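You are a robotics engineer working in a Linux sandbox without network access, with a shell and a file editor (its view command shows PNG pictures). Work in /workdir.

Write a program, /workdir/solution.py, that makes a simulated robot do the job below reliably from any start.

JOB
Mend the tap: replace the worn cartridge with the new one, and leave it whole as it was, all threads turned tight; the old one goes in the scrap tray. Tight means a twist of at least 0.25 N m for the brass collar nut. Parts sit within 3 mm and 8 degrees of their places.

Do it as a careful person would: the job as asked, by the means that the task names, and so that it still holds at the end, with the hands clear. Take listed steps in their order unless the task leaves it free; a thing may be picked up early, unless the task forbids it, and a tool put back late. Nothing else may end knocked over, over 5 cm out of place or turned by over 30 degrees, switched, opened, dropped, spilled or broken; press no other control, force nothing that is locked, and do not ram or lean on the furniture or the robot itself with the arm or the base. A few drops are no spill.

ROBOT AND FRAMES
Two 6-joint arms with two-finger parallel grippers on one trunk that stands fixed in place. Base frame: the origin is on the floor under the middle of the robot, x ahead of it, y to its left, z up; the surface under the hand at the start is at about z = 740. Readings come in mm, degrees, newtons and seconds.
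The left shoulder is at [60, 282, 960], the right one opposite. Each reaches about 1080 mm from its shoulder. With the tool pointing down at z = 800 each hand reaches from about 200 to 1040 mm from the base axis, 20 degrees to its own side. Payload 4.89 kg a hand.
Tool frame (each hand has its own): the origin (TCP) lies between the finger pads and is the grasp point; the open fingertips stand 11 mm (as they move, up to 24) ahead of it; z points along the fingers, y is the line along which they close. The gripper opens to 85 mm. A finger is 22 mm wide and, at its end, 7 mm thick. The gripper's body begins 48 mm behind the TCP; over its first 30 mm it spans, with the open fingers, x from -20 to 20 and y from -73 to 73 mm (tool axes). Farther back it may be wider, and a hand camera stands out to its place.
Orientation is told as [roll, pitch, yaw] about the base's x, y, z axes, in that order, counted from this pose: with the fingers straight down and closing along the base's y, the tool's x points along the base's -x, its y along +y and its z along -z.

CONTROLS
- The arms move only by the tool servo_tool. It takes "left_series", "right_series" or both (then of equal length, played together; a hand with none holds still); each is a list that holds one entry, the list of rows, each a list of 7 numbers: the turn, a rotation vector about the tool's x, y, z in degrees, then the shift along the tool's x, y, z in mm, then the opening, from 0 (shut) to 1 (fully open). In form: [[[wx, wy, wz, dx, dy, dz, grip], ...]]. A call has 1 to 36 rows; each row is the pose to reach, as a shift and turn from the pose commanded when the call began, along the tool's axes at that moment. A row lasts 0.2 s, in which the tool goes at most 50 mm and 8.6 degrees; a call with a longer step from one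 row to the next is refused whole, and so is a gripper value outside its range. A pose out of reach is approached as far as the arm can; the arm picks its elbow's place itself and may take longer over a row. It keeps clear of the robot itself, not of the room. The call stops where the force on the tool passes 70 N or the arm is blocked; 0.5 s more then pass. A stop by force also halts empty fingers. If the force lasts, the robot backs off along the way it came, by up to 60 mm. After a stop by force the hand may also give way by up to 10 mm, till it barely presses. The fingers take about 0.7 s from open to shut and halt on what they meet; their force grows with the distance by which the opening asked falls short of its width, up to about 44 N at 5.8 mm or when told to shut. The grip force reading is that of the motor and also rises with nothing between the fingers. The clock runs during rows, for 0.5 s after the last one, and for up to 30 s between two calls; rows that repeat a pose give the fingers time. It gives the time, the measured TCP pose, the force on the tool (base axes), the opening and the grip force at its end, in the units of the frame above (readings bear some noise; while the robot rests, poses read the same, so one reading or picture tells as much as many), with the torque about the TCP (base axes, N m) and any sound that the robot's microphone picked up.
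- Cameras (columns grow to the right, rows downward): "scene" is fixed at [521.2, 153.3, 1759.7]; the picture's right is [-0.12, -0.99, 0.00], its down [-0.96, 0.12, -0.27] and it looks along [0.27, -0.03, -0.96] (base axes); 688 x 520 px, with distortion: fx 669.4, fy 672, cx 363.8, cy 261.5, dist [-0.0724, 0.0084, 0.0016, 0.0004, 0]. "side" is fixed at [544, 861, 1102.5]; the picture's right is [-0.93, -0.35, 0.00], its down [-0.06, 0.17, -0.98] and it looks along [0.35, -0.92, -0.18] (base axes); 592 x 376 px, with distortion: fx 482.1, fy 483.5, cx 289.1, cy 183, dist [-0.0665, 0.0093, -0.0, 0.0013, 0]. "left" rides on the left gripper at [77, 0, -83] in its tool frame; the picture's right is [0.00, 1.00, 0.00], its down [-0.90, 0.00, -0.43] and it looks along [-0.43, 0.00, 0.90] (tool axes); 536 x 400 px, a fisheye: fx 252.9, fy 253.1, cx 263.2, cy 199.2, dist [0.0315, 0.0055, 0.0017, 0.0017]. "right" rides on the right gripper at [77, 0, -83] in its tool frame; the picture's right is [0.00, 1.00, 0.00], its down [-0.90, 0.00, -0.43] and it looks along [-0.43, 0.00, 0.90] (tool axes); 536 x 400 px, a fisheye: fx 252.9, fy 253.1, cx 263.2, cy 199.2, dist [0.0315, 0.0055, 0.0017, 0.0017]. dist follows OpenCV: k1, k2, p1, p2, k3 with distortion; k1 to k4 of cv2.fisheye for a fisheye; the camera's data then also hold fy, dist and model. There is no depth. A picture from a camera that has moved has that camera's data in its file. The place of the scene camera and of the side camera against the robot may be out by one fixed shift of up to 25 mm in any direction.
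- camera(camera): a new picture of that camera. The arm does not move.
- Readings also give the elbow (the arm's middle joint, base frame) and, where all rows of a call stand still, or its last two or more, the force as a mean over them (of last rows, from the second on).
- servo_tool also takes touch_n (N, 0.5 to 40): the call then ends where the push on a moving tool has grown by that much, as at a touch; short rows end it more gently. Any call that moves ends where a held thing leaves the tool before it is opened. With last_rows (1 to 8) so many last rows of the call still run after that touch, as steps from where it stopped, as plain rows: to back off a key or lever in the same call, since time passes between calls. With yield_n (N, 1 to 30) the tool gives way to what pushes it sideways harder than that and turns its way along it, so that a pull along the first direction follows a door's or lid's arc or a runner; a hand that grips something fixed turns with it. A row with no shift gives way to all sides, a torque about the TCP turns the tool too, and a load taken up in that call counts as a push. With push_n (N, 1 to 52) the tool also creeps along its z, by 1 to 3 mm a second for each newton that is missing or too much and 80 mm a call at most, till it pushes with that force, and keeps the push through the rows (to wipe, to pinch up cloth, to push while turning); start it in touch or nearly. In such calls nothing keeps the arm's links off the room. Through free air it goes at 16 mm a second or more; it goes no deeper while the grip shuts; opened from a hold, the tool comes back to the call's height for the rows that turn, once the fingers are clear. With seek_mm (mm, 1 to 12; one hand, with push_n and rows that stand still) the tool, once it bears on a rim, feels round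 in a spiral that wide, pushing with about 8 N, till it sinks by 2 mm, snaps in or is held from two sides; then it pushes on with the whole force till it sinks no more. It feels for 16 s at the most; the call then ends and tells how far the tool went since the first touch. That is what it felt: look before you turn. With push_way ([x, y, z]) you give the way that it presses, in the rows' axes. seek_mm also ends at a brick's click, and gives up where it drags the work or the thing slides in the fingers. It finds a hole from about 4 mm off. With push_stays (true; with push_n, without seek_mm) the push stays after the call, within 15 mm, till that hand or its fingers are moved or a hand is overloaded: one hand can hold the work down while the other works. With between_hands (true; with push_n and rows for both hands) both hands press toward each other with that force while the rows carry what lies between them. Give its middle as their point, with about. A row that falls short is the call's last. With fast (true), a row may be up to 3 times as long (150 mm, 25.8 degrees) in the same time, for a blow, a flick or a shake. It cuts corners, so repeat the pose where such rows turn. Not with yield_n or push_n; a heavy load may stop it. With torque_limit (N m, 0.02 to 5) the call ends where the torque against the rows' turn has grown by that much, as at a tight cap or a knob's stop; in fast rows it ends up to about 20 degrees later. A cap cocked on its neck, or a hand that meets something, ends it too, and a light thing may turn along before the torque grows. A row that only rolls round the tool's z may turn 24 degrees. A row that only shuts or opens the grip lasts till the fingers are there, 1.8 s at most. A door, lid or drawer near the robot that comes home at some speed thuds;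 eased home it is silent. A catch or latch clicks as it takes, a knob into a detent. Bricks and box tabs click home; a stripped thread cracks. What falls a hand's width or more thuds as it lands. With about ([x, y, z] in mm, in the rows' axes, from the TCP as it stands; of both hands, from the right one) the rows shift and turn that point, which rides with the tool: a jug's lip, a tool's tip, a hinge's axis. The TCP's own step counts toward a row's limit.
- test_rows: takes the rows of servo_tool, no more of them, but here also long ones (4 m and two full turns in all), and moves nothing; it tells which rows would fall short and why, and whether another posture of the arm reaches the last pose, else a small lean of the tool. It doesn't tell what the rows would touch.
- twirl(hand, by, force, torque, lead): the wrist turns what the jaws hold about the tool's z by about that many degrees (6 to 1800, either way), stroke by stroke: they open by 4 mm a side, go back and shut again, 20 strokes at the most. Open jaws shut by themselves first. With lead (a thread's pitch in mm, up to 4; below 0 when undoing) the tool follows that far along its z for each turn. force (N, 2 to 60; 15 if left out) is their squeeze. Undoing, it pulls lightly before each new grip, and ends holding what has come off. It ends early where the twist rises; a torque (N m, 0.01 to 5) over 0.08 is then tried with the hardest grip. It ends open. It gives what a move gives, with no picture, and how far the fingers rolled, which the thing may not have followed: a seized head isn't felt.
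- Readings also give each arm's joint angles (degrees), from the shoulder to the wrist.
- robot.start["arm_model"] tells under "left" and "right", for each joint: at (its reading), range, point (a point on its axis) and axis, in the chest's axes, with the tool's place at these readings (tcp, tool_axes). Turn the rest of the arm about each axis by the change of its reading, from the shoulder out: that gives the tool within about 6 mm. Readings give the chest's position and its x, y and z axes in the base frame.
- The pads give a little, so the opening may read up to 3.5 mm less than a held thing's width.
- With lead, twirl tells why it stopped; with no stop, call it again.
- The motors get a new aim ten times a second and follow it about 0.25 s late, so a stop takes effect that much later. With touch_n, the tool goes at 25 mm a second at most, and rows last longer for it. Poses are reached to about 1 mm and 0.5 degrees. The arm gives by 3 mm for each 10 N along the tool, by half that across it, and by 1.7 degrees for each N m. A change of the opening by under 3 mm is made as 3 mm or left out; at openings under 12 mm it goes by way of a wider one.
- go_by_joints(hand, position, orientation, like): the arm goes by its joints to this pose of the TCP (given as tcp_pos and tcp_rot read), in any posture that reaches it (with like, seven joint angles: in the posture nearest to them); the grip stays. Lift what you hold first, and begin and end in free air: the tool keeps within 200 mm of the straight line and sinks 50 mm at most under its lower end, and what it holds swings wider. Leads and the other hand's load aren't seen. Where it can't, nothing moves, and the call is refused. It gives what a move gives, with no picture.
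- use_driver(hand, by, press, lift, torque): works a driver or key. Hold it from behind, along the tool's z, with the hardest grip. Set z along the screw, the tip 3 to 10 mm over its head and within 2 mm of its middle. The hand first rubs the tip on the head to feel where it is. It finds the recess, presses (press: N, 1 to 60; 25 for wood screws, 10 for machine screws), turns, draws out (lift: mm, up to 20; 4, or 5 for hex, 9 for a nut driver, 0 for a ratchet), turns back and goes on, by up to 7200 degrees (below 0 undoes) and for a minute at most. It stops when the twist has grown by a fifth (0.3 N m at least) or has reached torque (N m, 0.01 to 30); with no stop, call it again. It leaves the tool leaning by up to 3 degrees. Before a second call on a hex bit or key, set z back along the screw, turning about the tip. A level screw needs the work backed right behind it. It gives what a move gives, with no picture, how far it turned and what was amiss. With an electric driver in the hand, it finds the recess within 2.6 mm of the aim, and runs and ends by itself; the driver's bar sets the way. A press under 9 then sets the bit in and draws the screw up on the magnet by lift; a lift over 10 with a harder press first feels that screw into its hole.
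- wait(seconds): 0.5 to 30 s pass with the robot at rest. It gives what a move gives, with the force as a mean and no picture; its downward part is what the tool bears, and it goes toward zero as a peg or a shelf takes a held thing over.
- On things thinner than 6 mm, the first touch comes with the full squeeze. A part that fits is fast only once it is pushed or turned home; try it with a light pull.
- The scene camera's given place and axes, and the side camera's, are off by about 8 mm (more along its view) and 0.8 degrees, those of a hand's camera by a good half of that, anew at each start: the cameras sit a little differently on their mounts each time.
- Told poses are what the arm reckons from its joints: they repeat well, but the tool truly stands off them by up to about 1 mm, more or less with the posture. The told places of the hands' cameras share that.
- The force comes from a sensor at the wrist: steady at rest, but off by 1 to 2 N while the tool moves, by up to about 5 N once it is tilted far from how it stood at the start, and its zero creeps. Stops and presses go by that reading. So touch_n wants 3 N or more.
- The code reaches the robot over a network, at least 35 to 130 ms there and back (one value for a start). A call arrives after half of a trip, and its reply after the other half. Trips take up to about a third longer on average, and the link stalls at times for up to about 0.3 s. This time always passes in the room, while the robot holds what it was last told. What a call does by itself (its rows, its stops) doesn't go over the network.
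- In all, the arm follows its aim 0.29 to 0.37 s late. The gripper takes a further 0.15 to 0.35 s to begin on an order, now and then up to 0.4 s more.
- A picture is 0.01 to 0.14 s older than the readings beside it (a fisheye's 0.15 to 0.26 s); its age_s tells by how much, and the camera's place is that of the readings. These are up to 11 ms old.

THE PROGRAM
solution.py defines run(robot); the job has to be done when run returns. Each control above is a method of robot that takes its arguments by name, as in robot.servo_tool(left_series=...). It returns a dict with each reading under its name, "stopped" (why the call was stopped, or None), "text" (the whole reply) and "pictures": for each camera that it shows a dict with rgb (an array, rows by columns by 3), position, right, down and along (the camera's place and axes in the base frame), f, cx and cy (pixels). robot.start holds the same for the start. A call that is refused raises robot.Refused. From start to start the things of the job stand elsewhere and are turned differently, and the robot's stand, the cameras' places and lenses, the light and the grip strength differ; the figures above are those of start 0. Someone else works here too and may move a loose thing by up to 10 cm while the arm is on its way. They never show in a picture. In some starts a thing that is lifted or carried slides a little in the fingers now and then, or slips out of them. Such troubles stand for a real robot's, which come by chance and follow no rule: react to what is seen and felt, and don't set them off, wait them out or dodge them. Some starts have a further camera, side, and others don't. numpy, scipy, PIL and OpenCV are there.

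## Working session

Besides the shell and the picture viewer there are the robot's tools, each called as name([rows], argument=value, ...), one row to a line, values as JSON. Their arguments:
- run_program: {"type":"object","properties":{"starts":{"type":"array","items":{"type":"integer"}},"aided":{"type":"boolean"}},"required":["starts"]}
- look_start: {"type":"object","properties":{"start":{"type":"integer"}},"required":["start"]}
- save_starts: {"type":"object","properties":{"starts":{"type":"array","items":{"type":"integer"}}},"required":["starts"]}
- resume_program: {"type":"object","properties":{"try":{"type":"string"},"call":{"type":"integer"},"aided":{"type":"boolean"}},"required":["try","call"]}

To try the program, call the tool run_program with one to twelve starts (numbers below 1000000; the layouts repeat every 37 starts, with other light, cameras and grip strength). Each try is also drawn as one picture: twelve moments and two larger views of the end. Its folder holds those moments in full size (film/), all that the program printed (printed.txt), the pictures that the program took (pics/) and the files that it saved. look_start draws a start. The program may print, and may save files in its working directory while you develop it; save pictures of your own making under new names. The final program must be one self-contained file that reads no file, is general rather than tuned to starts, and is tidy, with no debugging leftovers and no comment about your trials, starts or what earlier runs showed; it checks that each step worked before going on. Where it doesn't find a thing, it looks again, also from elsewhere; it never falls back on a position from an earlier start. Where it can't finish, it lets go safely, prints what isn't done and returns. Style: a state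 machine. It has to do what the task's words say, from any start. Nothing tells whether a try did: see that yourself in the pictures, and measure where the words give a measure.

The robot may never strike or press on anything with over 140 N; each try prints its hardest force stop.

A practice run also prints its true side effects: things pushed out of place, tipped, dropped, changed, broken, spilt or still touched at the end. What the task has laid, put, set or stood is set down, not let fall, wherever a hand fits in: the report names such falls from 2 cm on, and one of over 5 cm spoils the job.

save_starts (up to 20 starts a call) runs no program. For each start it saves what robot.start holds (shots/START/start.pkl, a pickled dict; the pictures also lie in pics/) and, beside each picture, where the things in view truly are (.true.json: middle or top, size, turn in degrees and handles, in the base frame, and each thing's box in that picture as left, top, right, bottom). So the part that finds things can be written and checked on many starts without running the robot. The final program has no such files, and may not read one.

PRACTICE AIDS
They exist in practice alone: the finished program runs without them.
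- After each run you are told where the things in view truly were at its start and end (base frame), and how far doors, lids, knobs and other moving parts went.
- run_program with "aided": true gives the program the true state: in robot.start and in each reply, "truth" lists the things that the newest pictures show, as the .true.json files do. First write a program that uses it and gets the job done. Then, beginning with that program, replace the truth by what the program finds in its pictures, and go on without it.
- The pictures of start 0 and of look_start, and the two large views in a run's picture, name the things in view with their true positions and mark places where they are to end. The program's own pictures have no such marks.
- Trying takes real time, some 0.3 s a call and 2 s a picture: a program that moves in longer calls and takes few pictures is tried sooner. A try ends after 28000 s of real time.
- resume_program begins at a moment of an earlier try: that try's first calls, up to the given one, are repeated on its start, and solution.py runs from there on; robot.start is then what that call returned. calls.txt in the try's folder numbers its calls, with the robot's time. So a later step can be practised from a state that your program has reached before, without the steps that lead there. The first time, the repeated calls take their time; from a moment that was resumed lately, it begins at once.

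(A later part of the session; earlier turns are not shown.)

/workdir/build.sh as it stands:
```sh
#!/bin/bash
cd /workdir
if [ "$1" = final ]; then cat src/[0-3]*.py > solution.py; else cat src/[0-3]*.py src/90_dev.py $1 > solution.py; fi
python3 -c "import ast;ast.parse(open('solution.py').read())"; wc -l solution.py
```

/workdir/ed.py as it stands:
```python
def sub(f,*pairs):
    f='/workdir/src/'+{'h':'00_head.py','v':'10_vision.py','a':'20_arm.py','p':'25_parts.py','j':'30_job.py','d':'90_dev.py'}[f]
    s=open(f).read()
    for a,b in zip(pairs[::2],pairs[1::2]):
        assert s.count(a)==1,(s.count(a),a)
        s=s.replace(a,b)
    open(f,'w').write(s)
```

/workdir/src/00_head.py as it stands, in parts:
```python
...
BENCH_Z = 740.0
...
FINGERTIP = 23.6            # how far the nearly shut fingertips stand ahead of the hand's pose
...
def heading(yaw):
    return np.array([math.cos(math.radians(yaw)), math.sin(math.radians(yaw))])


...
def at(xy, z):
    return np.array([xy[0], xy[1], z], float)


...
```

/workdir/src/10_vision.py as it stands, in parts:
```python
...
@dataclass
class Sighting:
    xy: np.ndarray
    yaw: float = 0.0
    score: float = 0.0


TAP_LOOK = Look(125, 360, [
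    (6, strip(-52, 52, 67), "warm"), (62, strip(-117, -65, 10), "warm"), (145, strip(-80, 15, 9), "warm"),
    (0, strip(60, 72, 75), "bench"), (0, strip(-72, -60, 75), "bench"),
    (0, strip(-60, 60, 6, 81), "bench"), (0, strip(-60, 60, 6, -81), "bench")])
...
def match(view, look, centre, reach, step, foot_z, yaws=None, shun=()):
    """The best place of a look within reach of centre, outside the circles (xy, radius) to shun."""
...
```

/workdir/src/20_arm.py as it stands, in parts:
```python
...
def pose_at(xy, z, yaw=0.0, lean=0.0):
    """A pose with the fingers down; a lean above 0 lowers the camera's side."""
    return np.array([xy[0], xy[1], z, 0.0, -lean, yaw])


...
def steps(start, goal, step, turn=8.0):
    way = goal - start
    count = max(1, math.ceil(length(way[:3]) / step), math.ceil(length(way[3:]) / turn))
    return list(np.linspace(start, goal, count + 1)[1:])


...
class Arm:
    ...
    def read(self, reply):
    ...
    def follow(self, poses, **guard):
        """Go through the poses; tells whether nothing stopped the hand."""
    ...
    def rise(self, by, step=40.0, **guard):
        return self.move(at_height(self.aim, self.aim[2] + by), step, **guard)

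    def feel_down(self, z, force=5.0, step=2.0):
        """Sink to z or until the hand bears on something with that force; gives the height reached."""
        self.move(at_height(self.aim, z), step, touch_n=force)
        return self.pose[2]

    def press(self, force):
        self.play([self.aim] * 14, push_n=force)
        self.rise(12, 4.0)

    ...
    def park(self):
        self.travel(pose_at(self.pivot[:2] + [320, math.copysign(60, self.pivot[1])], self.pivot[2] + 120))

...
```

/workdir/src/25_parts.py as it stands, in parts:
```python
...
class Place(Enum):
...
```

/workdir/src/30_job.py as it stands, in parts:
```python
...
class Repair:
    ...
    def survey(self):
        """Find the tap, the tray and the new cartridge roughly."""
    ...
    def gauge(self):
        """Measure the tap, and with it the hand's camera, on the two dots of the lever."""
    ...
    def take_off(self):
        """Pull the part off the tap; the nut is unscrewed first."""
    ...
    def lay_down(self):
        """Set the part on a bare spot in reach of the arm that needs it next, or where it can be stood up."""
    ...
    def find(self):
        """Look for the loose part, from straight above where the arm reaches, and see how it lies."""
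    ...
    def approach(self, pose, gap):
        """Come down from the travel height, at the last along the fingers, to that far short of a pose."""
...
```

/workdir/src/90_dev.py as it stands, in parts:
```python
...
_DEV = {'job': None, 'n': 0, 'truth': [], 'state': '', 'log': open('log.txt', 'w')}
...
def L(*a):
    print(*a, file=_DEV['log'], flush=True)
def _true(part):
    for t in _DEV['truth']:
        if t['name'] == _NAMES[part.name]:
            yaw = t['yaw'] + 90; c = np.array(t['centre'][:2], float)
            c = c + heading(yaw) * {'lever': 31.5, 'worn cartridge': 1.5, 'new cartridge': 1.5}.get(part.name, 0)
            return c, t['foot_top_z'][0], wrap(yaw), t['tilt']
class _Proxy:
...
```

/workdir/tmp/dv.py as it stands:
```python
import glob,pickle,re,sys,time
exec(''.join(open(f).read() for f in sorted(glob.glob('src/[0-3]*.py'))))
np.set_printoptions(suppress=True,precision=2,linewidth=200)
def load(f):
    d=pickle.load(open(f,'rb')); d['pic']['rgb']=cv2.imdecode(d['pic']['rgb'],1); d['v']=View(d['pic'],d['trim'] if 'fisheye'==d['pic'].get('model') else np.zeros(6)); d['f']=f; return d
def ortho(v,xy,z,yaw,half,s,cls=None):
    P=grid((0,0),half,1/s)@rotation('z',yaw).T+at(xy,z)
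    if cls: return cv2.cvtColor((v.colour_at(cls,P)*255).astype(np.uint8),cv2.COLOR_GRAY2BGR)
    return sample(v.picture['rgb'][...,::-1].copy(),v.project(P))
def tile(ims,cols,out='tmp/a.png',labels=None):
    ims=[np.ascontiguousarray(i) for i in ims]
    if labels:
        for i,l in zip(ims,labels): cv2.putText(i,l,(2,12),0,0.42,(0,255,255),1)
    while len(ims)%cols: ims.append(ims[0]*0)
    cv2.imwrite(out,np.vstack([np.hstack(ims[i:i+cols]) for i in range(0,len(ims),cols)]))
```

```bash
cd /workdir && ./lg 018_start28 "== FIT lever" 45; echo; ./lg 018_start0 "== FIT lever" 40
```

```text
== FIT lever
256 t590 l carry<fit [745. 279.5 925.7] [-0.1 0.2 9.7] F [ 0 0 -1] Tz 0.01 w 44.5 | part x0.2 y-0.1 h25.7 yaw-2 tilt0 foot900 
258 t592 l fit [744.8 279.6 925.8] [-0.1 0.1 9.7] F [ 0 0 -1] Tz 0.01 w 44.5 | part x0.4 y-0.3 h25.8 yaw-2 tilt0 foot900 
259 t596 l feel_down<fit {'touch_n': 6.0} [745.2 279.4 887.2] [-0.1 0.1 9.7] F [0 0 1] Tz 0.0 w 44.5 | part x-0.0 y-0.0 h25.2 yaw-2 tilt0 foot862 TOUCH 
260 t599 l feel_down<fit {'touch_n': 30.0} [745.4 279.4 887. ] [ 0. -0.1 9.7] F [-7 1 29] Tz 0.0 w 44.5 | part x-0.2 y0.0 h26.0 yaw-2 tilt0 foot861 
261 t601 l open_to<fit [745.3 279.5 887.2] [-0.1 0.2 9.7] F [0 0 0] Tz 0.01 w 64.5 | part x-0.1 y-0.1 h25.2 yaw-2 tilt0 foot862 
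== CHECK_SEAT lever
265 t605 l open_to<feel_foot [744.7 279.3 926. ] [-0.1 0.1 9.7] F [0 0 0] Tz 0.0 w 20.0 | part x0.5 y-0.0 h64.0 yaw-2 tilt0 foot862 
266 t608 l feel_down<feel_foot {'touch_n': 5.0} [744.8 279.3 909.1] [0. 0.1 9.7] F [0 0 1] Tz 0.02 w 20.0 | part x0.4 y0.0 h47.1 yaw-2 tilt0 foot862 TOUCH 
 feel_foot 862.5
267 t612 l press<check_seat {'push_n': 52.0} [744.5 279.2 907.8] [ 0.1 -0.4 9.7] F [-10 1 51] Tz 0.02 w 20.0 | part x0.7 y0.1 h46.8 yaw-2 tilt0 foot861 {'heard': 'snap'}
268 t613 l rise<press [744.6 279. 907.9] [ 0.1 -0.2 9.6] F [-4 0 27] Tz -0.01 w 19.2 | part x0.6 y0.3 h46.9 yaw-2 tilt0 foot861 
== TAKE_OFF lever
274 t619 l open_to<feel_foot [744.8 279.4 926.3] [-0.1 0.1 9.7] F [ 1 0 -1] Tz -0.01 w 20.0 | part x0.4 y-0.1 h65.3 yaw-2 tilt0 foot861 
275 t622 l feel_down<feel_foot {'touch_n': 5.0} [744.8 279.1 907.9] [-0.1 0.1 9.7] F [0 0 1] Tz 0.01 w 20.0 | part x0.4 y0.2 h46.9 yaw-2 tilt0 foot861 TOUCH 
 feel_foot 861.3
276 t623 l rise<straddle [744.7 279.2 911. ] [-0.1 0.1 9.7] F [0 0 0] Tz -0.01 w 20.0 | part x0.5 y0.1 h50.0 yaw-2 tilt0 foot861 
277 t624 l open_to<straddle [744.7 279.1 910.9] [-0.1 0.1 9.6] F [0 0 0] Tz -0.01 w 64.5 | part x0.5 y0.2 h49.9 yaw-2 tilt0 foot861 
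278 t626 l feel_down<straddle {'touch_n': 8.0} [744.8 278.9 886.6] [-0.1 0.1 9.6] F [0 0 0] Tz 0.03 w 64.5 | part x0.5 y0.4 h25.6 yaw-2 tilt0 foot861 
279 t628 l open_to<grip [744.7 279.4 886.9] [0. 0.1 9.7] F [0 0 3] Tz 0.03 w 44.5 | part x0.5 y-0.1 h25.9 yaw-2 tilt0 foot861 
280 t631 l rise<take_off [744.8 279.3 916.2] [0. 0.1 9.7] F [ 0 0 -2] Tz 0.0 w 44.0 | part x0.4 y0.0 h26.2 yaw-2 tilt0 foot890 {'heard': 'pop'}
== LAY_DOWN lever
 bare_spot [569.78 219.31]
281 t634 l carry<lay_down [569.7 218.5 882.9] [0. 0.1 9.7] F [ 1 1 -1] Tz 0.02 w 44.0 | part x0.5 y-0.2 h25.9 yaw-2 tilt0 foot857 
282 t639 l set_down<lay_down {'touch_n': 6} [569.5 219.5 785.9] [0. 0.1 9.7] F [ 0 0 -1] Tz 0.01 w 44.0 | part x0.7 y-0.2 h25.9 yaw-2 tilt0 foot760 
283 t642 l feel_down<set_down {'touch_n': 4.0} [570.2 219.2 766.1] [0. 0.1 9.7] F [1 0 0] Tz 0.02 w 44.0 | part x0.0 y0.2 h26.1 yaw-2 tilt0 foot740 TOUCH 
284 t643 l open_to<set_down [570.2 219.2 766.1] [0. 0.1 9.7] F [0 0 0] Tz 0.02 w 64.5 | part x0.0 y0.2 h26.1 yaw-2 tilt0 foot740 
285 t644 l set_down<lay_down [569.5 219.6 800.4] [0. 0.1 9.7] F [0 0 0] Tz 0.0 w 64.5 | part x0.6 y-0.3 h60.4 yaw-2 tilt0 foot740 
== FIND lever
 spot ['LEVER_LOOK'] (xy=([569.78, 219.31]), yaw=(6.0), score=0.93)
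 spot ['LEVER_FLIPPED_LOOK'] (xy=([537.83, 221.2 ]), yaw=(-174.0), score=0.38)
 spot [] (xy=([507.69, 205.54]), yaw=(-7.5), score=0.38)
 spot [] (xy=([506.69, 212.43]), yaw=(6.0), score=0.39)
 trace_upright ['DOT_EDGES'] (xy=([570.07, 219.22]), yaw=(8.18), score=1.0)
 plan_grip [570.07 219.22 765. 0. 0. 8.18]
292 t659 l approach<pick_up {'touch_n': 10} [570.4 218.8 834.6] [ 0. -0.1 8.1] F [0 0 0] Tz 0.03 w 67.2 | part x-0.1 y0.6 h94.6 yaw-0 tilt0 foot740 
293 t662 l approach<pick_up {'touch_n': 10} [570. 218.7 796.6] [ 0. -0.2 8.1] F [0 0 0] Tz 0.01 w 67.2 | part x0.3 y0.6 h56.6 yaw-0 tilt0 foot740 
 match ['LEVER_LOOK'] (xy=([570.07, 219.22]), yaw=(8.18), score=0.97)
296 t665 l pick_up {'touch_n': 5} [570.4 218.8 765. ] [ 0. -0.1 8.1] F [0 0 0] Tz 0.02 w 67.2 | part x-0.1 y0.6 h25.0 yaw-0 tilt0 foot740 
297 t667 l open_to<grip [570.4 218.8 765.1] [ 0. -0.1 8.1] F [0 0 0] Tz 0.01 w 44.0 | part x-0.3 y-0.4 h25.1 yaw-0 tilt0 foot740 
298 t668 l rise<lift_out [570. 218.7 779.7] [ 0. -0.2 8.1] F [ 0 0 -2] Tz 0.0 w 44.0 | part x0.1 y-0.3 h25.7 yaw-0 tilt0 foot754 
== FIT lever
299 t672 l carry<fit [744.6 279. 926.3] [ 0. -0.1 9.6] F [ 0 0 -1] Tz 0.01 w 44.0 | part x0.3 y-1.1 h25.3 yaw-1 tilt0 foot901 
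301 t674 l fit [744.5 279. 926.1] [ 0. -0.1 9.6] F [ 0 0 -2] Tz 0.0 w 44.0 | part x0.6 y-0.2 h25.1 yaw-1 tilt0 foot901 
302 t678 l feel_down<fit {'touch_n': 6.0} [745.1 279. 887.3] [ 0. -0.1 9.6] F [0 1 1] Tz 0.02 w 44.0 | part x-0.0 y-0.1 h25.3 yaw-1 tilt0 foot862 TOUCH 

== FIT lever
256 t591 l carry<fit [840. 198.8 926.5] [-0.1 0.1 6.9] F [ 1 0 -1] Tz 0.02 w 44.1 | part x-0.7 y-0.4 h24.5 yaw-1 tilt0 foot902 
258 t592 l fit [839.7 199.1 926. ] [-0.1 0.1 7. ] F [ 1 0 -1] Tz 0.02 w 44.1 | part x-0.5 y-0.8 h25.0 yaw-1 tilt0 foot901 
259 t597 l feel_down<fit {'touch_n': 6.0} [840.4 199. 886.6] [0. 0.1 6.9] F [1 0 1] Tz 0.02 w 44.1 | part x-1.1 y-0.6 h24.6 yaw-1 tilt0 foot862 TOUCH 
260 t600 l feel_down<fit {'touch_n': 30.0} [840.7 199.1 886.4] [-0.1 -0.2 7. ] F [-3 2 25] Tz 0.02 w 44.1 | part x-0.5 y-0.8 h25.4 yaw-1 tilt0 foot861 
261 t602 l open_to<fit [840.6 199.2 886.6] [0. 0. 7.] F [1 0 0] Tz 0.01 w 64.4 | part x-0.4 y-0.9 h24.6 yaw-1 tilt0 foot862 
== CHECK_SEAT lever
265 t606 l open_to<feel_foot [840.1 199.2 926. ] [0. 0. 7.] F [ 1 0 -1] Tz 0.0 w 19.7 | part x0.1 y-0.9 h64.0 yaw-1 tilt0 foot862 
266 t609 l feel_down<feel_foot {'touch_n': 5.0} [840.3 199.3 908.8] [0. 0. 7.] F [1 0 1] Tz 0.02 w 19.7 | part x-0.1 y-1.0 h46.8 yaw-1 tilt0 foot862 TOUCH 
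 feel_foot 862.19
267 t613 l press<check_seat {'push_n': 52.0} [839.7 199.4 907.3] [-0.1 -0.4 7. ] F [-8 2 52] Tz 0.03 w 19.7 | part x-0.4 y-0.1 h46.3 yaw-1 tilt0 foot861 {'heard': 'snap'}
268 t614 l rise<press [839.8 199.5 907.4] [-0.1 -0.2 7. ] F [-5 1 31] Tz 0.04 w 19.7 | part x-0.5 y-0.1 h46.4 yaw-1 tilt0 foot861 
== TAKE_OFF lever
273 t619 l open_to<feel_foot [839.9 199.1 926. ] [ 0.1 -0.1 7.1] F [ 1 0 -1] Tz 0.0 w 20.9 | part x-0.5 y0.3 h65.0 yaw-1 tilt0 foot861 
274 t622 l feel_down<feel_foot {'touch_n': 5.0} [840.5 199.2 907.6] [ 0.1 -0.1 7.1] F [0 0 1] Tz 0.02 w 20.9 | part x-1.2 y0.2 h46.6 yaw-1 tilt0 foot861 TOUCH 
 feel_foot 861.0
275 t623 l rise<straddle [840.4 199. 910.6] [ 0.1 -0.1 7.1] F [1 0 0] Tz 0.0 w 20.9 | part x-1.0 y0.4 h49.6 yaw-1 tilt0 foot861 
276 t624 l open_to<straddle [840.4 198.9 910.6] [ 0. -0.1 7.1] F [1 0 0] Tz 0.01 w 64.1 | part x-1.0 y0.5 h49.6 yaw-1 tilt0 foot861 
277 t626 l feel_down<straddle {'touch_n': 8.0} [840.4 199.1 885.9] [ 0.1 -0.1 7.1] F [1 0 0] Tz 0.02 w 64.1 | part x-1.0 y0.3 h24.9 yaw-1 tilt0 foot861 
278 t628 l open_to<grip [840.3 199.5 886.1] [ 0.2 -0.1 7.1] F [1 0 0] Tz 0.02 w 44.1 | part x-1.0 y-0.1 h25.1 yaw-1 tilt0 foot861 
279 t631 l rise<take_off [840.3 199.1 915.5] [ 0.2 -0.1 7.1] F [ 2 0 -2] Tz 0.0 w 44.1 | part x-1.1 y-0.7 h25.5 yaw-1 tilt0 foot890 {'heard': 'pop'}
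== LAY_DOWN lever
 bare_spot [665.05 139.19]
280 t634 l carry<lay_down [665.2 139.5 883. ] [ 0.1 -0.1 7.1] F [ 1 0 -1] Tz 0.02 w 44.1 | part x-0.9 y-0.1 h25.0 yaw-1 tilt0 foot858 
281 t639 l set_down<lay_down {'touch_n': 6} [664.9 138.9 785.8] [ 0.2 -0.1 7.1] F [1 0 0] Tz 0.03 w 33.1 | part x-10.8 y3.6 h45.8 yaw-31 tilt0 foot740 the held thing left the tool 
== RECOVER lever
282 t641 l open_to<recover [664.9 138.8 785.9] [ 0.1 -0.2 7.1] F [1 0 0] Tz 0.01 w 64.7 | part x-11.0 y27.5 h45.9 yaw-32 tilt0 foot740 
286 t646 l open_to<feel_foot [839.9 199.5 926.4] [ 0.2 -0.2 7.1] F [1 0 0] Tz 0.01 w 20.3 | part x-192.2 y-11.1 h186.4 yaw-32 tilt0 foot740 
287 t650 l feel_down<feel_foot {'touch_n': 5.0} [840. 199.2 901.7] [ 0.2 -0.1 7.1] F [ 1 0 -1] Tz 0.03 w 20.3 | part x-192.3 y-10.8 h161.7 yaw-32 tilt0 foot740 
 feel_foot 855.1
== FIND lever
 spot ['LEVER_LOOK'] (xy=([650.9, 164.9]), yaw=(-24.0), score=0.93)
 spot ['LEVER_FLIPPED_LOOK'] (xy=([620.53, 179.27]), yaw=(156.0), score=0.42)
 spot [] (xy=([650.76, 171.44]), yaw=(150.0), score=0.28)
 spot [] (xy=([658.64, 156.3 ]), yaw=(169.5), score=0.16)
 spot ['LEVER_LOOK'] (xy=([650.9, 164.9]), yaw=(-24.0), score=0.92)
 spot ['LEVER_FLIPPED_LOOK'] (xy=([620.61, 182.76]), yaw=(160.5), score=0.41)
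 spot [] (xy=([650.53, 172.16]), yaw=(151.5), score=0.42)
 spot [] (xy=([619.36, 179.67]), yaw=(-27.0), score=0.32)
 trace_upright ['DOT_EDGES'] (xy=([651.06, 164.91]), yaw=(-24.70), score=1.0)
```

```bash
cd /workdir && W=260 ./ln 018_start28 267 273 xxx; grep -A3 "press<" runs/018_start{11,21,22}/log.txt | cut -c1-260 | head -30
```

```text
267 press<check_seat {'push_n': 52.0} [744.5 279.2 907.8] [ 0.1 -0.4 9.7] F [-10 1 51] w 20.0 | x0.7 y0.1 h46.8 yaw-2 tilt0 foot861 {'heard': 'snap'}
268 rise<press [744.6 279. 907.9] [ 0.1 -0.2 9.6] F [-4 0 27] w 19.2 | x0.6 y0.3 h46.9 yaw-2 tilt0 foot861 
269 travel<feel_foot [744.7 278.7 908. ] [ 0. -0.2 9.7] F [-1 0 16] w 18.5 | x0.6 y0.6 h47.0 yaw-2 tilt0 foot861 
270 travel<feel_foot [744.8 279.3 908. ] [-0.1 0.1 9.7] F [0 0 1] w 20.5 | x0.4 y0.0 h47.0 yaw-2 tilt0 foot861 the held thing left the tool 
== TAKE_OFF lever
271 travel<feel_foot [744.7 279.6 925.6] [-0.1 0.1 9.7] F [ 1 0 -1] w 20.0 | x0.4 y-0.3 h64.6 yaw-2 tilt0 foot861 
272 travel<feel_foot [744.7 279.6 925.5] [-0.1 0.1 9.7] F [ 0 0 -1] w 20.0 | x0.4 y-0.3 h64.5 yaw-2 tilt0 foot861 
273 settle<feel_foot [744.8 279.4 926.4] [-0.1 0.1 9.7] F [1 0 0] w 20.0 | x0.4 y-0.1 h65.4 yaw-2 tilt0 foot861 
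runs/018_start11/log.txt:267 t603 l press<check_seat {'push_n': 52.0} [835.3 223.6 908.5] [ 0.1 -0.3  6.1] F [-12   1  51] Tz 0.01 w 20.9 | part x0.1 y0.7 h47.5 yaw-0 tilt0 foot861  {'heard': 'snap'}
runs/018_start11/log.txt-268 t604 l rise<press  [835.4 223.8 908.6] [ 0.  -0.2  6.1] F [-8  1 31] Tz 0.01 w 20.5 | part x-0.0 y0.5 h47.6 yaw-0 tilt0 foot861  
runs/018_start11/log.txt-269 t605 l travel<feel_foot  [835.4 224.  908.7] [ 0.  -0.1  6.1] F [-6  1 20] Tz 0.01 w 20.0 | part x-0.0 y0.3 h47.7 yaw-0 tilt0 foot861  
runs/018_start11/log.txt-270 t606 l travel<feel_foot  [835.5 223.9 908.7] [0.  0.2 6.1] F [-6  0 20] Tz 0.02 w 20.0 | part x-0.1 y0.4 h47.7 yaw-0 tilt0 foot861  
--
runs/018_start22/log.txt:270 t640 l press<check_seat {'push_n': 52.0} [798.7  29.8 907.7] [ 0.2 -0.4 -9.9] F [-11   3  53] Tz -0.01 w 19.5 | part x0.2 y0.8 h46.7 yaw-0 tilt0 foot861  {'heard': 'snap'}
runs/018_start22/log.txt-271 t641 l rise<press  [798.8  29.9 907.9] [ 0.1 -0.2 -9.9] F [-7  2 32] Tz -0.01 w 18.9 | part x0.1 y0.7 h46.9 yaw-0 tilt0 foot861  
runs/018_start22/log.txt-272 t642 l travel<feel_foot  [798.8  30.  908. ] [ 0.1 -0.1 -9.9] F [-5  1 22] Tz -0.01 w 18.5 | part x0.1 y0.6 h47.0 yaw-0 tilt0 foot861  
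runs/018_start22/log.txt-273 t643 l travel<feel_foot  [799.1  31.  907.9] [-0.5  0.2 -9.7] F [-6  1 20] Tz -0.16 w 18.5 | part x0.0 y-0.5 h46.9 yaw-0 tilt0 foot861  
```

```bash
cd /workdir && ls runs/018_start25/*.pkl runs/018_start19/*worn*.pkl | tr '\n' ' '; cat > tmp/sp.py <<'E'
exec(open('tmp/dv.py').read())
fs=[f for p in sys.argv[2:] for f in sorted(glob.glob('runs/'+p))[:1]]
tile([cv2.resize(load(f)['pic']['rgb'][...,::-1],(536,400)) for f in fs],int(sys.argv[1]),labels=[f[5:] for f in fs])
E
python3 tmp/sp.py 2 '018_start25/*find_tray*' '018_start30/*find_tray*' '018_start19/*find_tray*' '018_start21/*find_tray*'
```

```text
runs/018_start19/136_find_tray_worn.pkl runs/018_start25/003_dev_lever.pkl runs/018_start25/006_gauge_lever.pkl runs/018_start25/009_gauge_lever.pkl runs/018_start25/012_gauge_lever.pkl runs/018_start25/015_gauge_lever.pkl runs/018_start25/019_gauge_lever.pkl runs/018_start25/022_gauge_lever.pkl runs/018_start25/025_gauge_lever.pkl runs/018_start25/128_find_tray_worn.pkl runs/018_start25/132_scrap_worn.pkl runs/018_start25/135_find_tray_worn.pkl runs/018_start25/139_scrap_worn.pkl runs/018_start25/142_find_tray_worn.pkl runs/018_start25/146_scrap_worn.pkl 
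```

View /workdir/tmp/a.png

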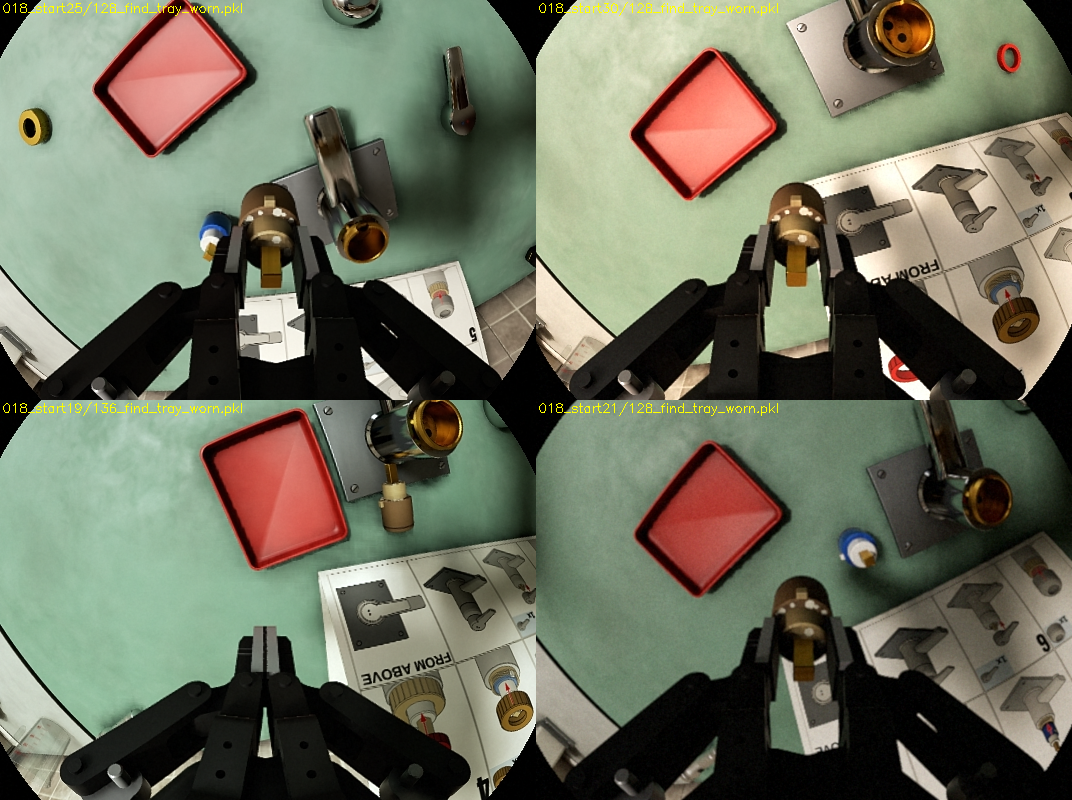

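```bash
cd /workdir && ./lg 018_start20 "== TAKE_OFF lever" 22 | tail -16; echo ...; awk '/== FIND lever/{n++} n==2' runs/018_start20/log.txt | grep -v " look\|settle\|travel<\|spot \[\]" | sed 's/np.float64//g; s/array//g; s/Sighting//; s/\(\.[0-9][0-9]\)[0-9]\+/\1/g; s/  */ /g' | cut -c1-220 | (head -7; echo; tail -4)
```

```text
 32 t45 l feel_down<straddle {'touch_n': 8.0} [857.8 348.4 885.4] [ 0. -0.1 8.6] F [0 0 0] Tz 0.0 w 64.4 | part x0.2 y-0.5 h24.4 yaw0 tilt0 foot861 
 33 t47 l open_to<grip [857.8 348.2 885.4] [ 0. -0.1 8.6] F [0 0 0] Tz -0.01 w 43.9 | part x0.3 y-0.3 h24.4 yaw0 tilt0 foot861 
 34 t50 l rise<take_off [858.4 348.2 915.2] [ 0. -0.1 8.6] F [ 0 0 -1] Tz -0.01 w 43.9 | part x-0.3 y-0.2 h25.2 yaw0 tilt0 foot890 {'heard': 'pop'}
== LAY_DOWN lever
 bare_spot [682.93 408.19]
 35 t52 l carry<lay_down [813.9 362.9 925.4] [-0.1 -0.3 8.6] F [0 0 0] Tz 0.01 w 0.0 | part x16.8 y34.1 h187.4 yaw24 tilt128 foot738 the held thing left the tool {'heard': 'thud'}
== RECOVER lever
 36 t53 l open_to<grip [813.7 362.9 925.6] [-0.1 -0.2 8.6] F [0 0 0] Tz 0.0 w 0.0 | part x22.4 y15.2 h191.6 yaw16 tilt169 foot734 
 37 t54 l open_to<recover [813.7 362.9 925.5] [-0.1 -0.2 8.6] F [0 0 0] Tz -0.01 w 64.1 | part x22.4 y15.2 h191.5 yaw16 tilt169 foot734 
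 40 t58 l open_to<feel_foot [857.7 348.7 926.1] [-0.1 -0.2 8.6] F [0 0 0] Tz -0.01 w 20.3 | part x-19.0 y35.9 h192.1 yaw16 tilt169 foot734 
 41 t61 l feel_down<feel_foot {'touch_n': 5.0} [858. 348.4 901.6] [-0.1 -0.2 8.6] F [0 0 0] Tz 0.01 w 20.3 | part x-19.3 y36.2 h167.6 yaw16 tilt169 foot734 
 feel_foot 855.0
== FIND lever
 spot ['LEVER_LOOK'] (xy=([811.7, 322.9]), yaw=(22.5), score=0.41)
 spot ['LEVER_FLIPPED_LOOK'] (xy=([809.04, 370.33]), yaw=(24.0), score=0.66)
 spot [] (xy=([747.36, 323.47]), yaw=(-9.0), score=0.27)
...
== FIND lever
 PIC 329_look_for_part_lever (([833.55, 381.31]), 734.0, 25.0, 169)
 spot ['LEVER_LOOK'] (xy=([800.65, 319.41]), yaw=(-15.0), score=0.36)
 spot ['LEVER_FLIPPED_LOOK'] (xy=([809.65, 370.3 ]), yaw=(24.0), score=0.70)
 PIC 333_find_lever (([833.55, 381.31]), 734.0, 25.0, 169)
 PIC 336_look_for_part_lever (([833.55, 381.31]), 734.0, 25.0, 169)
 spot ['LEVER_LOOK'] (xy=([904.18, 351.99]), yaw=(18.0), score=0.37)
```

```bash
cd /workdir && grep -n "plan_grip" runs/018_start20/log.txt | sed -n 5,6p; ./ln 018_start20 385 412 " look\|settle\|PIC\|spot" | tail -22; python3 tmp/sp.py 2 '018_start20/329*' '018_start20/333*'
```

```text
668:      plan_grip [808.76 370.41 764.5    0.     0.    25.5 ]
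828:      plan_grip [809.17 370.3  764.5    0.     0.    24.  ]
385 travel<look_down_at [798.7 12.5 925.7] [ 0.3 -0.1 156.6] F [ 1 -1 1] w 85.1 | x114.5 y-352.3 h191.7 yaw-132 tilt169 foot734 
388 travel<park [ 783.9 3.3 1079.6] [ 0.2 -0.1 156.4] F [ 1 -1 1] w 85.1 | x105.8 y-366.3 h345.6 yaw-131 tilt169 foot734 
389 travel<park [ 379.2 -479.4 1079.7] [-0.1 0.1 0.2] F [ 1 -1 1] w 85.1 | x457.4 y859.1 h345.7 yaw25 tilt169 foot734 
390 travel<look_down_at [676.3 293.4 925.8] [ 0.1 0.3 -11.5] F [0 1 0] w 27.5 | x136.6 y117.5 h191.8 yaw36 tilt169 foot734 
393 travel<look_down_at [712.5 492.6 926.2] [-0.3 0. 6. ] F [0 0 0] w 27.5 | x108.8 y-123.3 h192.2 yaw19 tilt169 foot734 
396 travel<look_down_at [849.8 613.3 925.1] [-0.2 0.2 13.7] F [0 1 0] w 27.5 | x-70.7 y-221.5 h191.1 yaw11 tilt169 foot734 
 plan_grip [808.76 370.41 764.5 0. 0. 25.5 ]
399 travel<approach [808.9 370.2 925.9] [ 0.2 -0.2 25.3] F [0 0 0] w 39.6 | x27.0 y-0.5 h191.9 yaw-0 tilt169 foot734 
401 approach<pick_up [808.7 370.5 835.6] [ 0. -0.3 25.3] F [-1 1 4] w 39.6 | x27.1 y-0.8 h101.6 yaw-0 tilt169 foot734 
402 approach<pick_up [808.8 370.4 835.1] [-0.4 -0.6 25.2] F [0 0 0] w 39.6 | x27.0 y-0.7 h101.1 yaw-0 tilt169 foot734 TOUCH 
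== FIND lever
403 travel<look_down_at [808.6 370.8 926. ] [-0.1 0. 25.5] F [0 1 0] w 39.6 | x27.0 y-1.3 h192.0 yaw-0 tilt169 foot734 
404 travel<look_down_at [885.8 365. 926.5] [ 0. 0.3 -3.9] F [0 0 0] w 39.6 | x-53.2 y12.7 h192.5 yaw29 tilt169 foot734 
407 travel<park [ 885. 365.5 1079.4] [ 0. 0.1 -3.8] F [0 0 0] w 39.6 | x-52.4 y12.4 h345.4 yaw29 tilt169 foot734 
408 travel<park [ 379.6 480.3 1079.9] [ 0.2 -0.2 -0.1] F [0 1 0] w 39.6 | x454.1 y-98.2 h345.9 yaw25 tilt169 foot734 
409 travel<park [ 379.5 -479.2 1079.9] [-0.2 0.2 0.3] F [ 0 -1 0] w 85.1 | x458.5 y858.1 h345.9 yaw25 tilt169 foot734 
411 travel<look_down_at [843.1 366.3 926. ] [-0.1 0.2 -3.9] F [0 1 0] w 39.6 | x-10.6 y14.3 h192.0 yaw29 tilt169 foot734 
```

View /workdir/tmp/a.png

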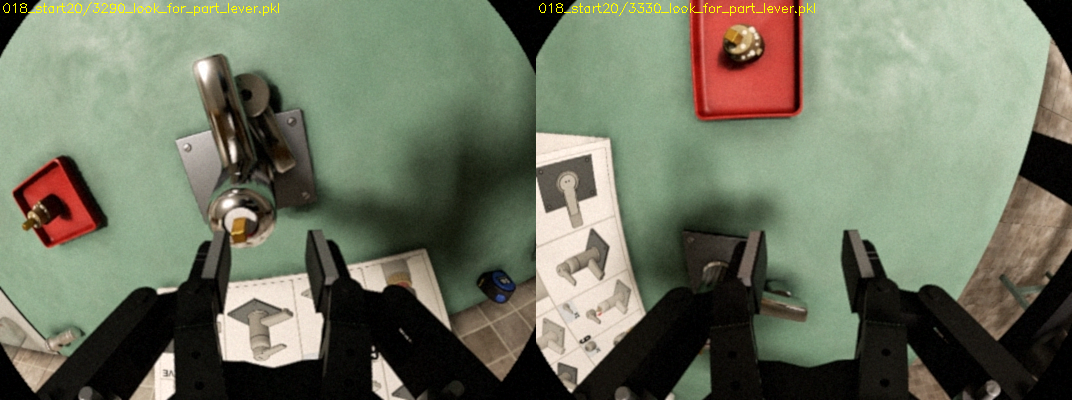

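```bash
cd /workdir && python3 - <<'E'
from ed import sub
sub('a','''        self.rise(12, 4.0)
''','''        self.rise(0.7 * force, 8.0)
        self.aim = self.pose
''','''    def press(self, force):
''','''    def press(self, force):
        """Push down with that force, then rise by as much as the arm has given way and a little more."""
''')
sub('d',"            _DEV['n'] += 1\n","            _DEV['n'] += 1\n            if _DEV['n'] > DEV_MAX: raise SystemError('too many calls')\n","DEV_PICS = False","DEV_PICS = False; DEV_MAX = 650")
E
cat > exp12.py <<'E'

def run(robot):
    job=_DEV['job']=Repair(_Proxy(robot)); job.survey(); job.gauge(); arm=job.arm
    def tell(w): tr=_true(job.part); L('EXP',job.part.name.split()[0],w,tr,arm.pose[:3])
    for part in job.parts[:4]:
        job.part=part; job.goal=Place.TAP; job.choices=1
        job.take_off(); job.lay_down()
        for off,force,turn in ((0.6,6,0),(0.6,15,90)):
            job.find(); tell('before')
            way=heading(job.tap.yaw+180)*(1 if force==6 else -1)
            arm.opening=0.0
            pose=pose_at(part.xy+way*off*part.radius,BENCH_Z+part.lie.height+FINGERTIP,job.tap.yaw+turn)
            job.approach(pose,8); arm.feel_down(pose[2]-8,4.0)
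            arm.follow(steps(arm.aim,arm.aim+np.r_[40*way,0,0,0,0],4.0),push_n=force); tell('after %s'%force)
            arm.rise(40); part.xy=part.xy+30*way
    job.arm.park()
E
./build.sh exp12.py
```

```text
1341 solution.py
```

run_program(starts=[21,32], aided=true)

```text
start 21: the program ran to its end; ended at 421 s after 207 calls; force stops 0; side effects: none; picture: runs/019_start21/film.png
truly, at the start (base frame, mm): new cartridge middle [816.0, -49.0, 775.0], turned -12.0 degrees; chrome dome cover middle [820.0, 68.0, 844.0], turned -98.0 degrees; chrome tap lever middle [788.0, 72.0, 875.0], turned -98.0 degrees; scrap tray inside top [700.0, -164.0, 744.0], turned 96.0 degrees; scrap tray middle [700.0, -164.0, 751.0], turned 96.0 degrees
truly, at the end (base frame, mm): new cartridge middle [816.0, -49.0, 775.0], turned -12.0 degrees; red stop ring middle [837.0, 213.0, 744.0], turned -101.0 degrees; brass collar nut middle [780.0, 364.0, 748.0], turned 22.0 degrees; chrome dome cover middle [682.0, 255.0, 756.0], turned -100.0 degrees; chrome tap lever middle [605.0, 72.0, 754.0], turned -98.0 degrees; worn cartridge middle [818.0, 68.0, 841.0], turned -98.0 degrees; scrap tray inside top [700.0, -164.0, 744.0], turned 96.0 degrees

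start 32: the program ran to its end; ended at 432 s after 207 calls; force stops 0; side effects: none; picture: runs/019_start32/film.png
truly, at the start (base frame, mm): new cartridge middle [640.0, 223.0, 775.0], turned -113.0 degrees; chrome dome cover middle [863.0, 230.0, 844.0], turned -89.0 degrees; chrome tap lever middle [832.0, 229.0, 875.0], turned -89.0 degrees; scrap tray inside top [790.0, -52.0, 744.0], turned 126.0 degrees; scrap tray middle [790.0, -52.0, 751.0], turned 126.0 degrees
truly, at the end (base frame, mm): new cartridge middle [640.0, 223.0, 775.0], turned -113.0 degrees; red stop ring middle [614.0, 340.0, 744.0], turned -89.0 degrees; brass collar nut middle [714.0, 134.0, 748.0], turned 30.0 degrees; chrome dome cover middle [579.0, 101.0, 756.0], turned -92.0 degrees; chrome tap lever middle [646.0, 384.0, 754.0], turned -97.0 degrees; worn cartridge middle [862.0, 230.0, 841.0], turned -89.0 degrees; scrap tray inside top [790.0, -52.0, 744.0], turned 126.0 degrees
```

```bash
cd /workdir && for s in 21 32; do grep "EXP\|push_n" runs/019_start$s/log.txt | sed 's/np.float64//g; s/array//g; s/\(\.[0-9][0-9]\)[0-9]\+/\1/g; s/  */ /g' | cut -c1-200; done
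```

```text
EXP lever before (([635.19, 67.62]), 740.0, -8.0, 0) [700. 27.2 925.9]
 49 t87 l {'push_n': 6} [584. 75.6 787. ] [-0.1 -0.4 -9.2] F [ 3 -1 6] Tz -0.01 w 0.0 | part x14.3 y0.3 h49.0 yaw1 tilt2 foot738 
EXP lever after 6 (([598.19, 73.62]), 738.0, -8.0, 2) [584. 75.6 787. ]
EXP lever before (([597.19, 73.62]), 740.0, -8.0, 0) [668.6 30.8 922.2]
 60 t112 l {'push_n': 15} [648.7 64.4 786.6] [ 0.2 -0.1 80.8] F [-7 2 15] Tz -0.03 w 0.0 | part x0.6 y12.9 h46.6 yaw-90 tilt0 foot740 
EXP lever after 15 (([636.11, 67.07]), 740.0, -9.0, 0) [648.7 64.4 786.6]
EXP dome before (([759., 243.]), 740.0, -8.0, 0) [834.4 223.8 926. ]
 86 t168 l {'push_n': 6} [704. 251.8 792.5] [ 0. -0.1 -9.1] F [0 0 1] Tz 0.0 w 0.0 | part x21.3 y-0.4 h52.5 yaw0 tilt70 foot740 
EXP dome after 6 (([725., 248.]), 740.0, -9.0, 70) [704. 251.8 792.5]
EXP dome before None [758.1 237.5 926. ]
100 t192 l {'push_n': 15} [734. 246.1 778.3] [ 0.2 -0.1 80.9] F [ 0 0 15] Tz 0.01 w 0.0 | part x0.7 y26.4 h42.3 yaw-91 tilt111 foot736 
EXP dome after 15 (([708., 251.]), 736.0, -10.0, 111) [734. 246.1 778.3]
EXP stop before (([835., 253.]), 740.0, -9.0, 0) [909.2 236.4 925.9]
126 t248 l {'push_n': 6} [785.9 260.4 771.8] [-0.1 -0.2 -9.1] F [2 0 5] Tz 0.01 w 0.0 | part x11.2 y0.4 h31.8 yaw0 tilt1 foot740 
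EXP stop after 6 (([797., 259.]), 740.0, -9.0, 1) [785.9 260.4 771.8]
EXP stop before (([796., 259.]), 740.0, -9.0, 0) [878.6 240.2 922.4]
137 t271 l {'push_n': 15} [843.8 251.2 763.4] [ 0.3 -0.1 80.9] F [-10 2 16] Tz -0.03 w 0.0 | part x-38.8 y0.7 h23.4 yaw-92 tilt0 foot740 
EXP stop after 15 (([837., 213.]), 740.0, -11.0, 0) [843.8 251.2 763.4]
EXP collar before (([780., 363.]), 740.0, 112.0, 0) [855.7 357.2 926.6]
193 t392 l {'push_n': 6} [727. 372. 780.1] [ 0.1 0. -9. ] F [ 3 -1 5] Tz 0.0 w 0.0 | part x14.3 y-0.8 h40.1 yaw121 tilt0 foot740 
EXP collar after 6 (([741., 369.]), 740.0, 112.0, 0) [727. 372. 780.1]
EXP collar before (([741., 370.]), 740.0, 112.0, 0) [825.5 361.3 922.3]
204 t415 l {'push_n': 15} [793.9 361.4 780.3] [-0.1 0. 80.8] F [-5 2 15] Tz -0.01 w 0.0 | part x0.3 y14.1 h40.3 yaw31 tilt0 foot740 
EXP collar after 15 (([780., 364.]), 740.0, 112.0, 0) [793.9 361.4 780.3]
EXP lever before (([803.5 , 404.55]), 740.0, 1.0, 0) [879.8 403.3 925.9]
 49 t89 l {'push_n': 6} [751.1 402.7 787.3] [ 0. -0.6 1.1] F [3 0 6] Tz -0.01 w 0.0 | part x13.4 y0.6 h49.3 yaw-0 tilt2 foot738 
EXP lever after 6 (([764.5 , 403.55]), 738.0, 1.0, 2) [751.1 402.7 787.3]
EXP lever before (([764.5 , 403.55]), 740.0, 1.0, 0) [850. 401.8 921.3]
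 60 t114 l {'push_n': 15} [816.6 403.3 764. ] [ 0.1 0. 91. ] F [-10 1 16] Tz 0.02 w 0.0 | part x-17.7 y140.5 h24.0 yaw-87 tilt0 foot740 
EXP lever after 15 (([676.42, 383.2 ]), 740.0, 4.0, 0) [816.6 403.3 764. ]
EXP dome before (([648., 100.]), 740.0, 1.0, 0) [715.4 62.7 926.2]
 86 t172 l {'push_n': 6} [591.9 98.8 791.2] [0.1 0. 0.8] F [0 0 0] Tz 0.0 w 0.0 | part x22.1 y-0.1 h51.2 yaw0 tilt72 foot740 
EXP dome after 6 (([614., 99.]), 740.0, 1.0, 72) [591.9 98.8 791.2]
EXP dome before (([567., 101.]), 740.0, -5.0, 180) [630.9 60.4 926.2]
100 t198 l {'push_n': 15} [621. 99.9 778.5] [ 0.7 0.1 91. ] F [-8 -2 14] Tz 0.04 w 0.0 | part x1.5 y21.0 h43.5 yaw-94 tilt122 foot735 
EXP dome after 15 (([600., 101.]), 735.0, -3.0, 122) [621. 99.9 778.5]
EXP stop before (([613., 340.]), 740.0, 1.0, 0) [689.1 328.7 925.9]
126 t255 l {'push_n': 6} [564.2 338.3 772.4] [ 0. -0.2 0.7] F [2 1 7] Tz 0.0 w 0.0 | part x10.8 y0.6 h32.4 yaw0 tilt1 foot740 
EXP stop after 6 (([575., 339.]), 740.0, 1.0, 1) [564.2 338.3 772.4]
EXP stop before (([574., 339.]), 740.0, 1.0, 0) [658.9 327.6 923.2]
137 t278 l {'push_n': 15} [624.7 339.6 772.4] [ 0. 0. 91.] F [-5 0 16] Tz 0.0 w 0.0 | part x0.6 y10.7 h32.4 yaw-90 tilt0 foot740 
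EXP stop after 15 (([614., 340.]), 740.0, 1.0, 0) [624.7 339.6 772.4]
EXP collar before (([713., 134.]), 740.0, 120.0, 0) [783.8 103.6 925.9]
193 t402 l {'push_n': 6} [659.7 133.3 780.7] [ 0.1 -0.2 1. ] F [ 2 -1 6] Tz 0.0 w 0.0 | part x15.3 y0.4 h40.7 yaw119 tilt0 foot740 
EXP collar after 6 (([675., 134.]), 740.0, 120.0, 0) [659.7 133.3 780.7]
EXP collar before (([674., 134.]), 740.0, 120.0, 0) [751.9 101.8 922.5]
204 t425 l {'push_n': 15} [728. 134.5 780.7] [ 0. -0.1 90.9] F [-7 1 17] Tz 0.0 w 0.0 | part x-0.3 y14.0 h40.7 yaw29 tilt0 foot740 
EXP collar after 15 (([714., 134.]), 740.0, 120.0, 0) [728. 134.5 780.7]
```

```bash
cd /workdir && cat > tmp/lf.py <<'E'
exec(open('tmp/dv.py').read())
ims=[];lab=[];done=set()
for r in sorted(glob.glob('runs/01[3-8]_*'))[::-1]:
    s=r.split('start')[1]
    if s in done: continue
    done.add(s); fs=sorted(glob.glob(r+'/[0-9][0-9][0-9]_*.pkl')); d=load(fs[0]); e=load(fs[-1]); tap=e['tap']
    m=match(d['v'],TAP_LOOK,tap[0],60,5,740,[tap[1]]); d['v'].position+=at(tap[0]-m.xy,0)
    ims.append(ortho(d['v'],tap[0],740,tap[1]-90,420,0.24)[::-1]); lab.append(s)
tile(ims,7,labels=lab)
E
python3 tmp/lf.py
```

```text
(no output)
```

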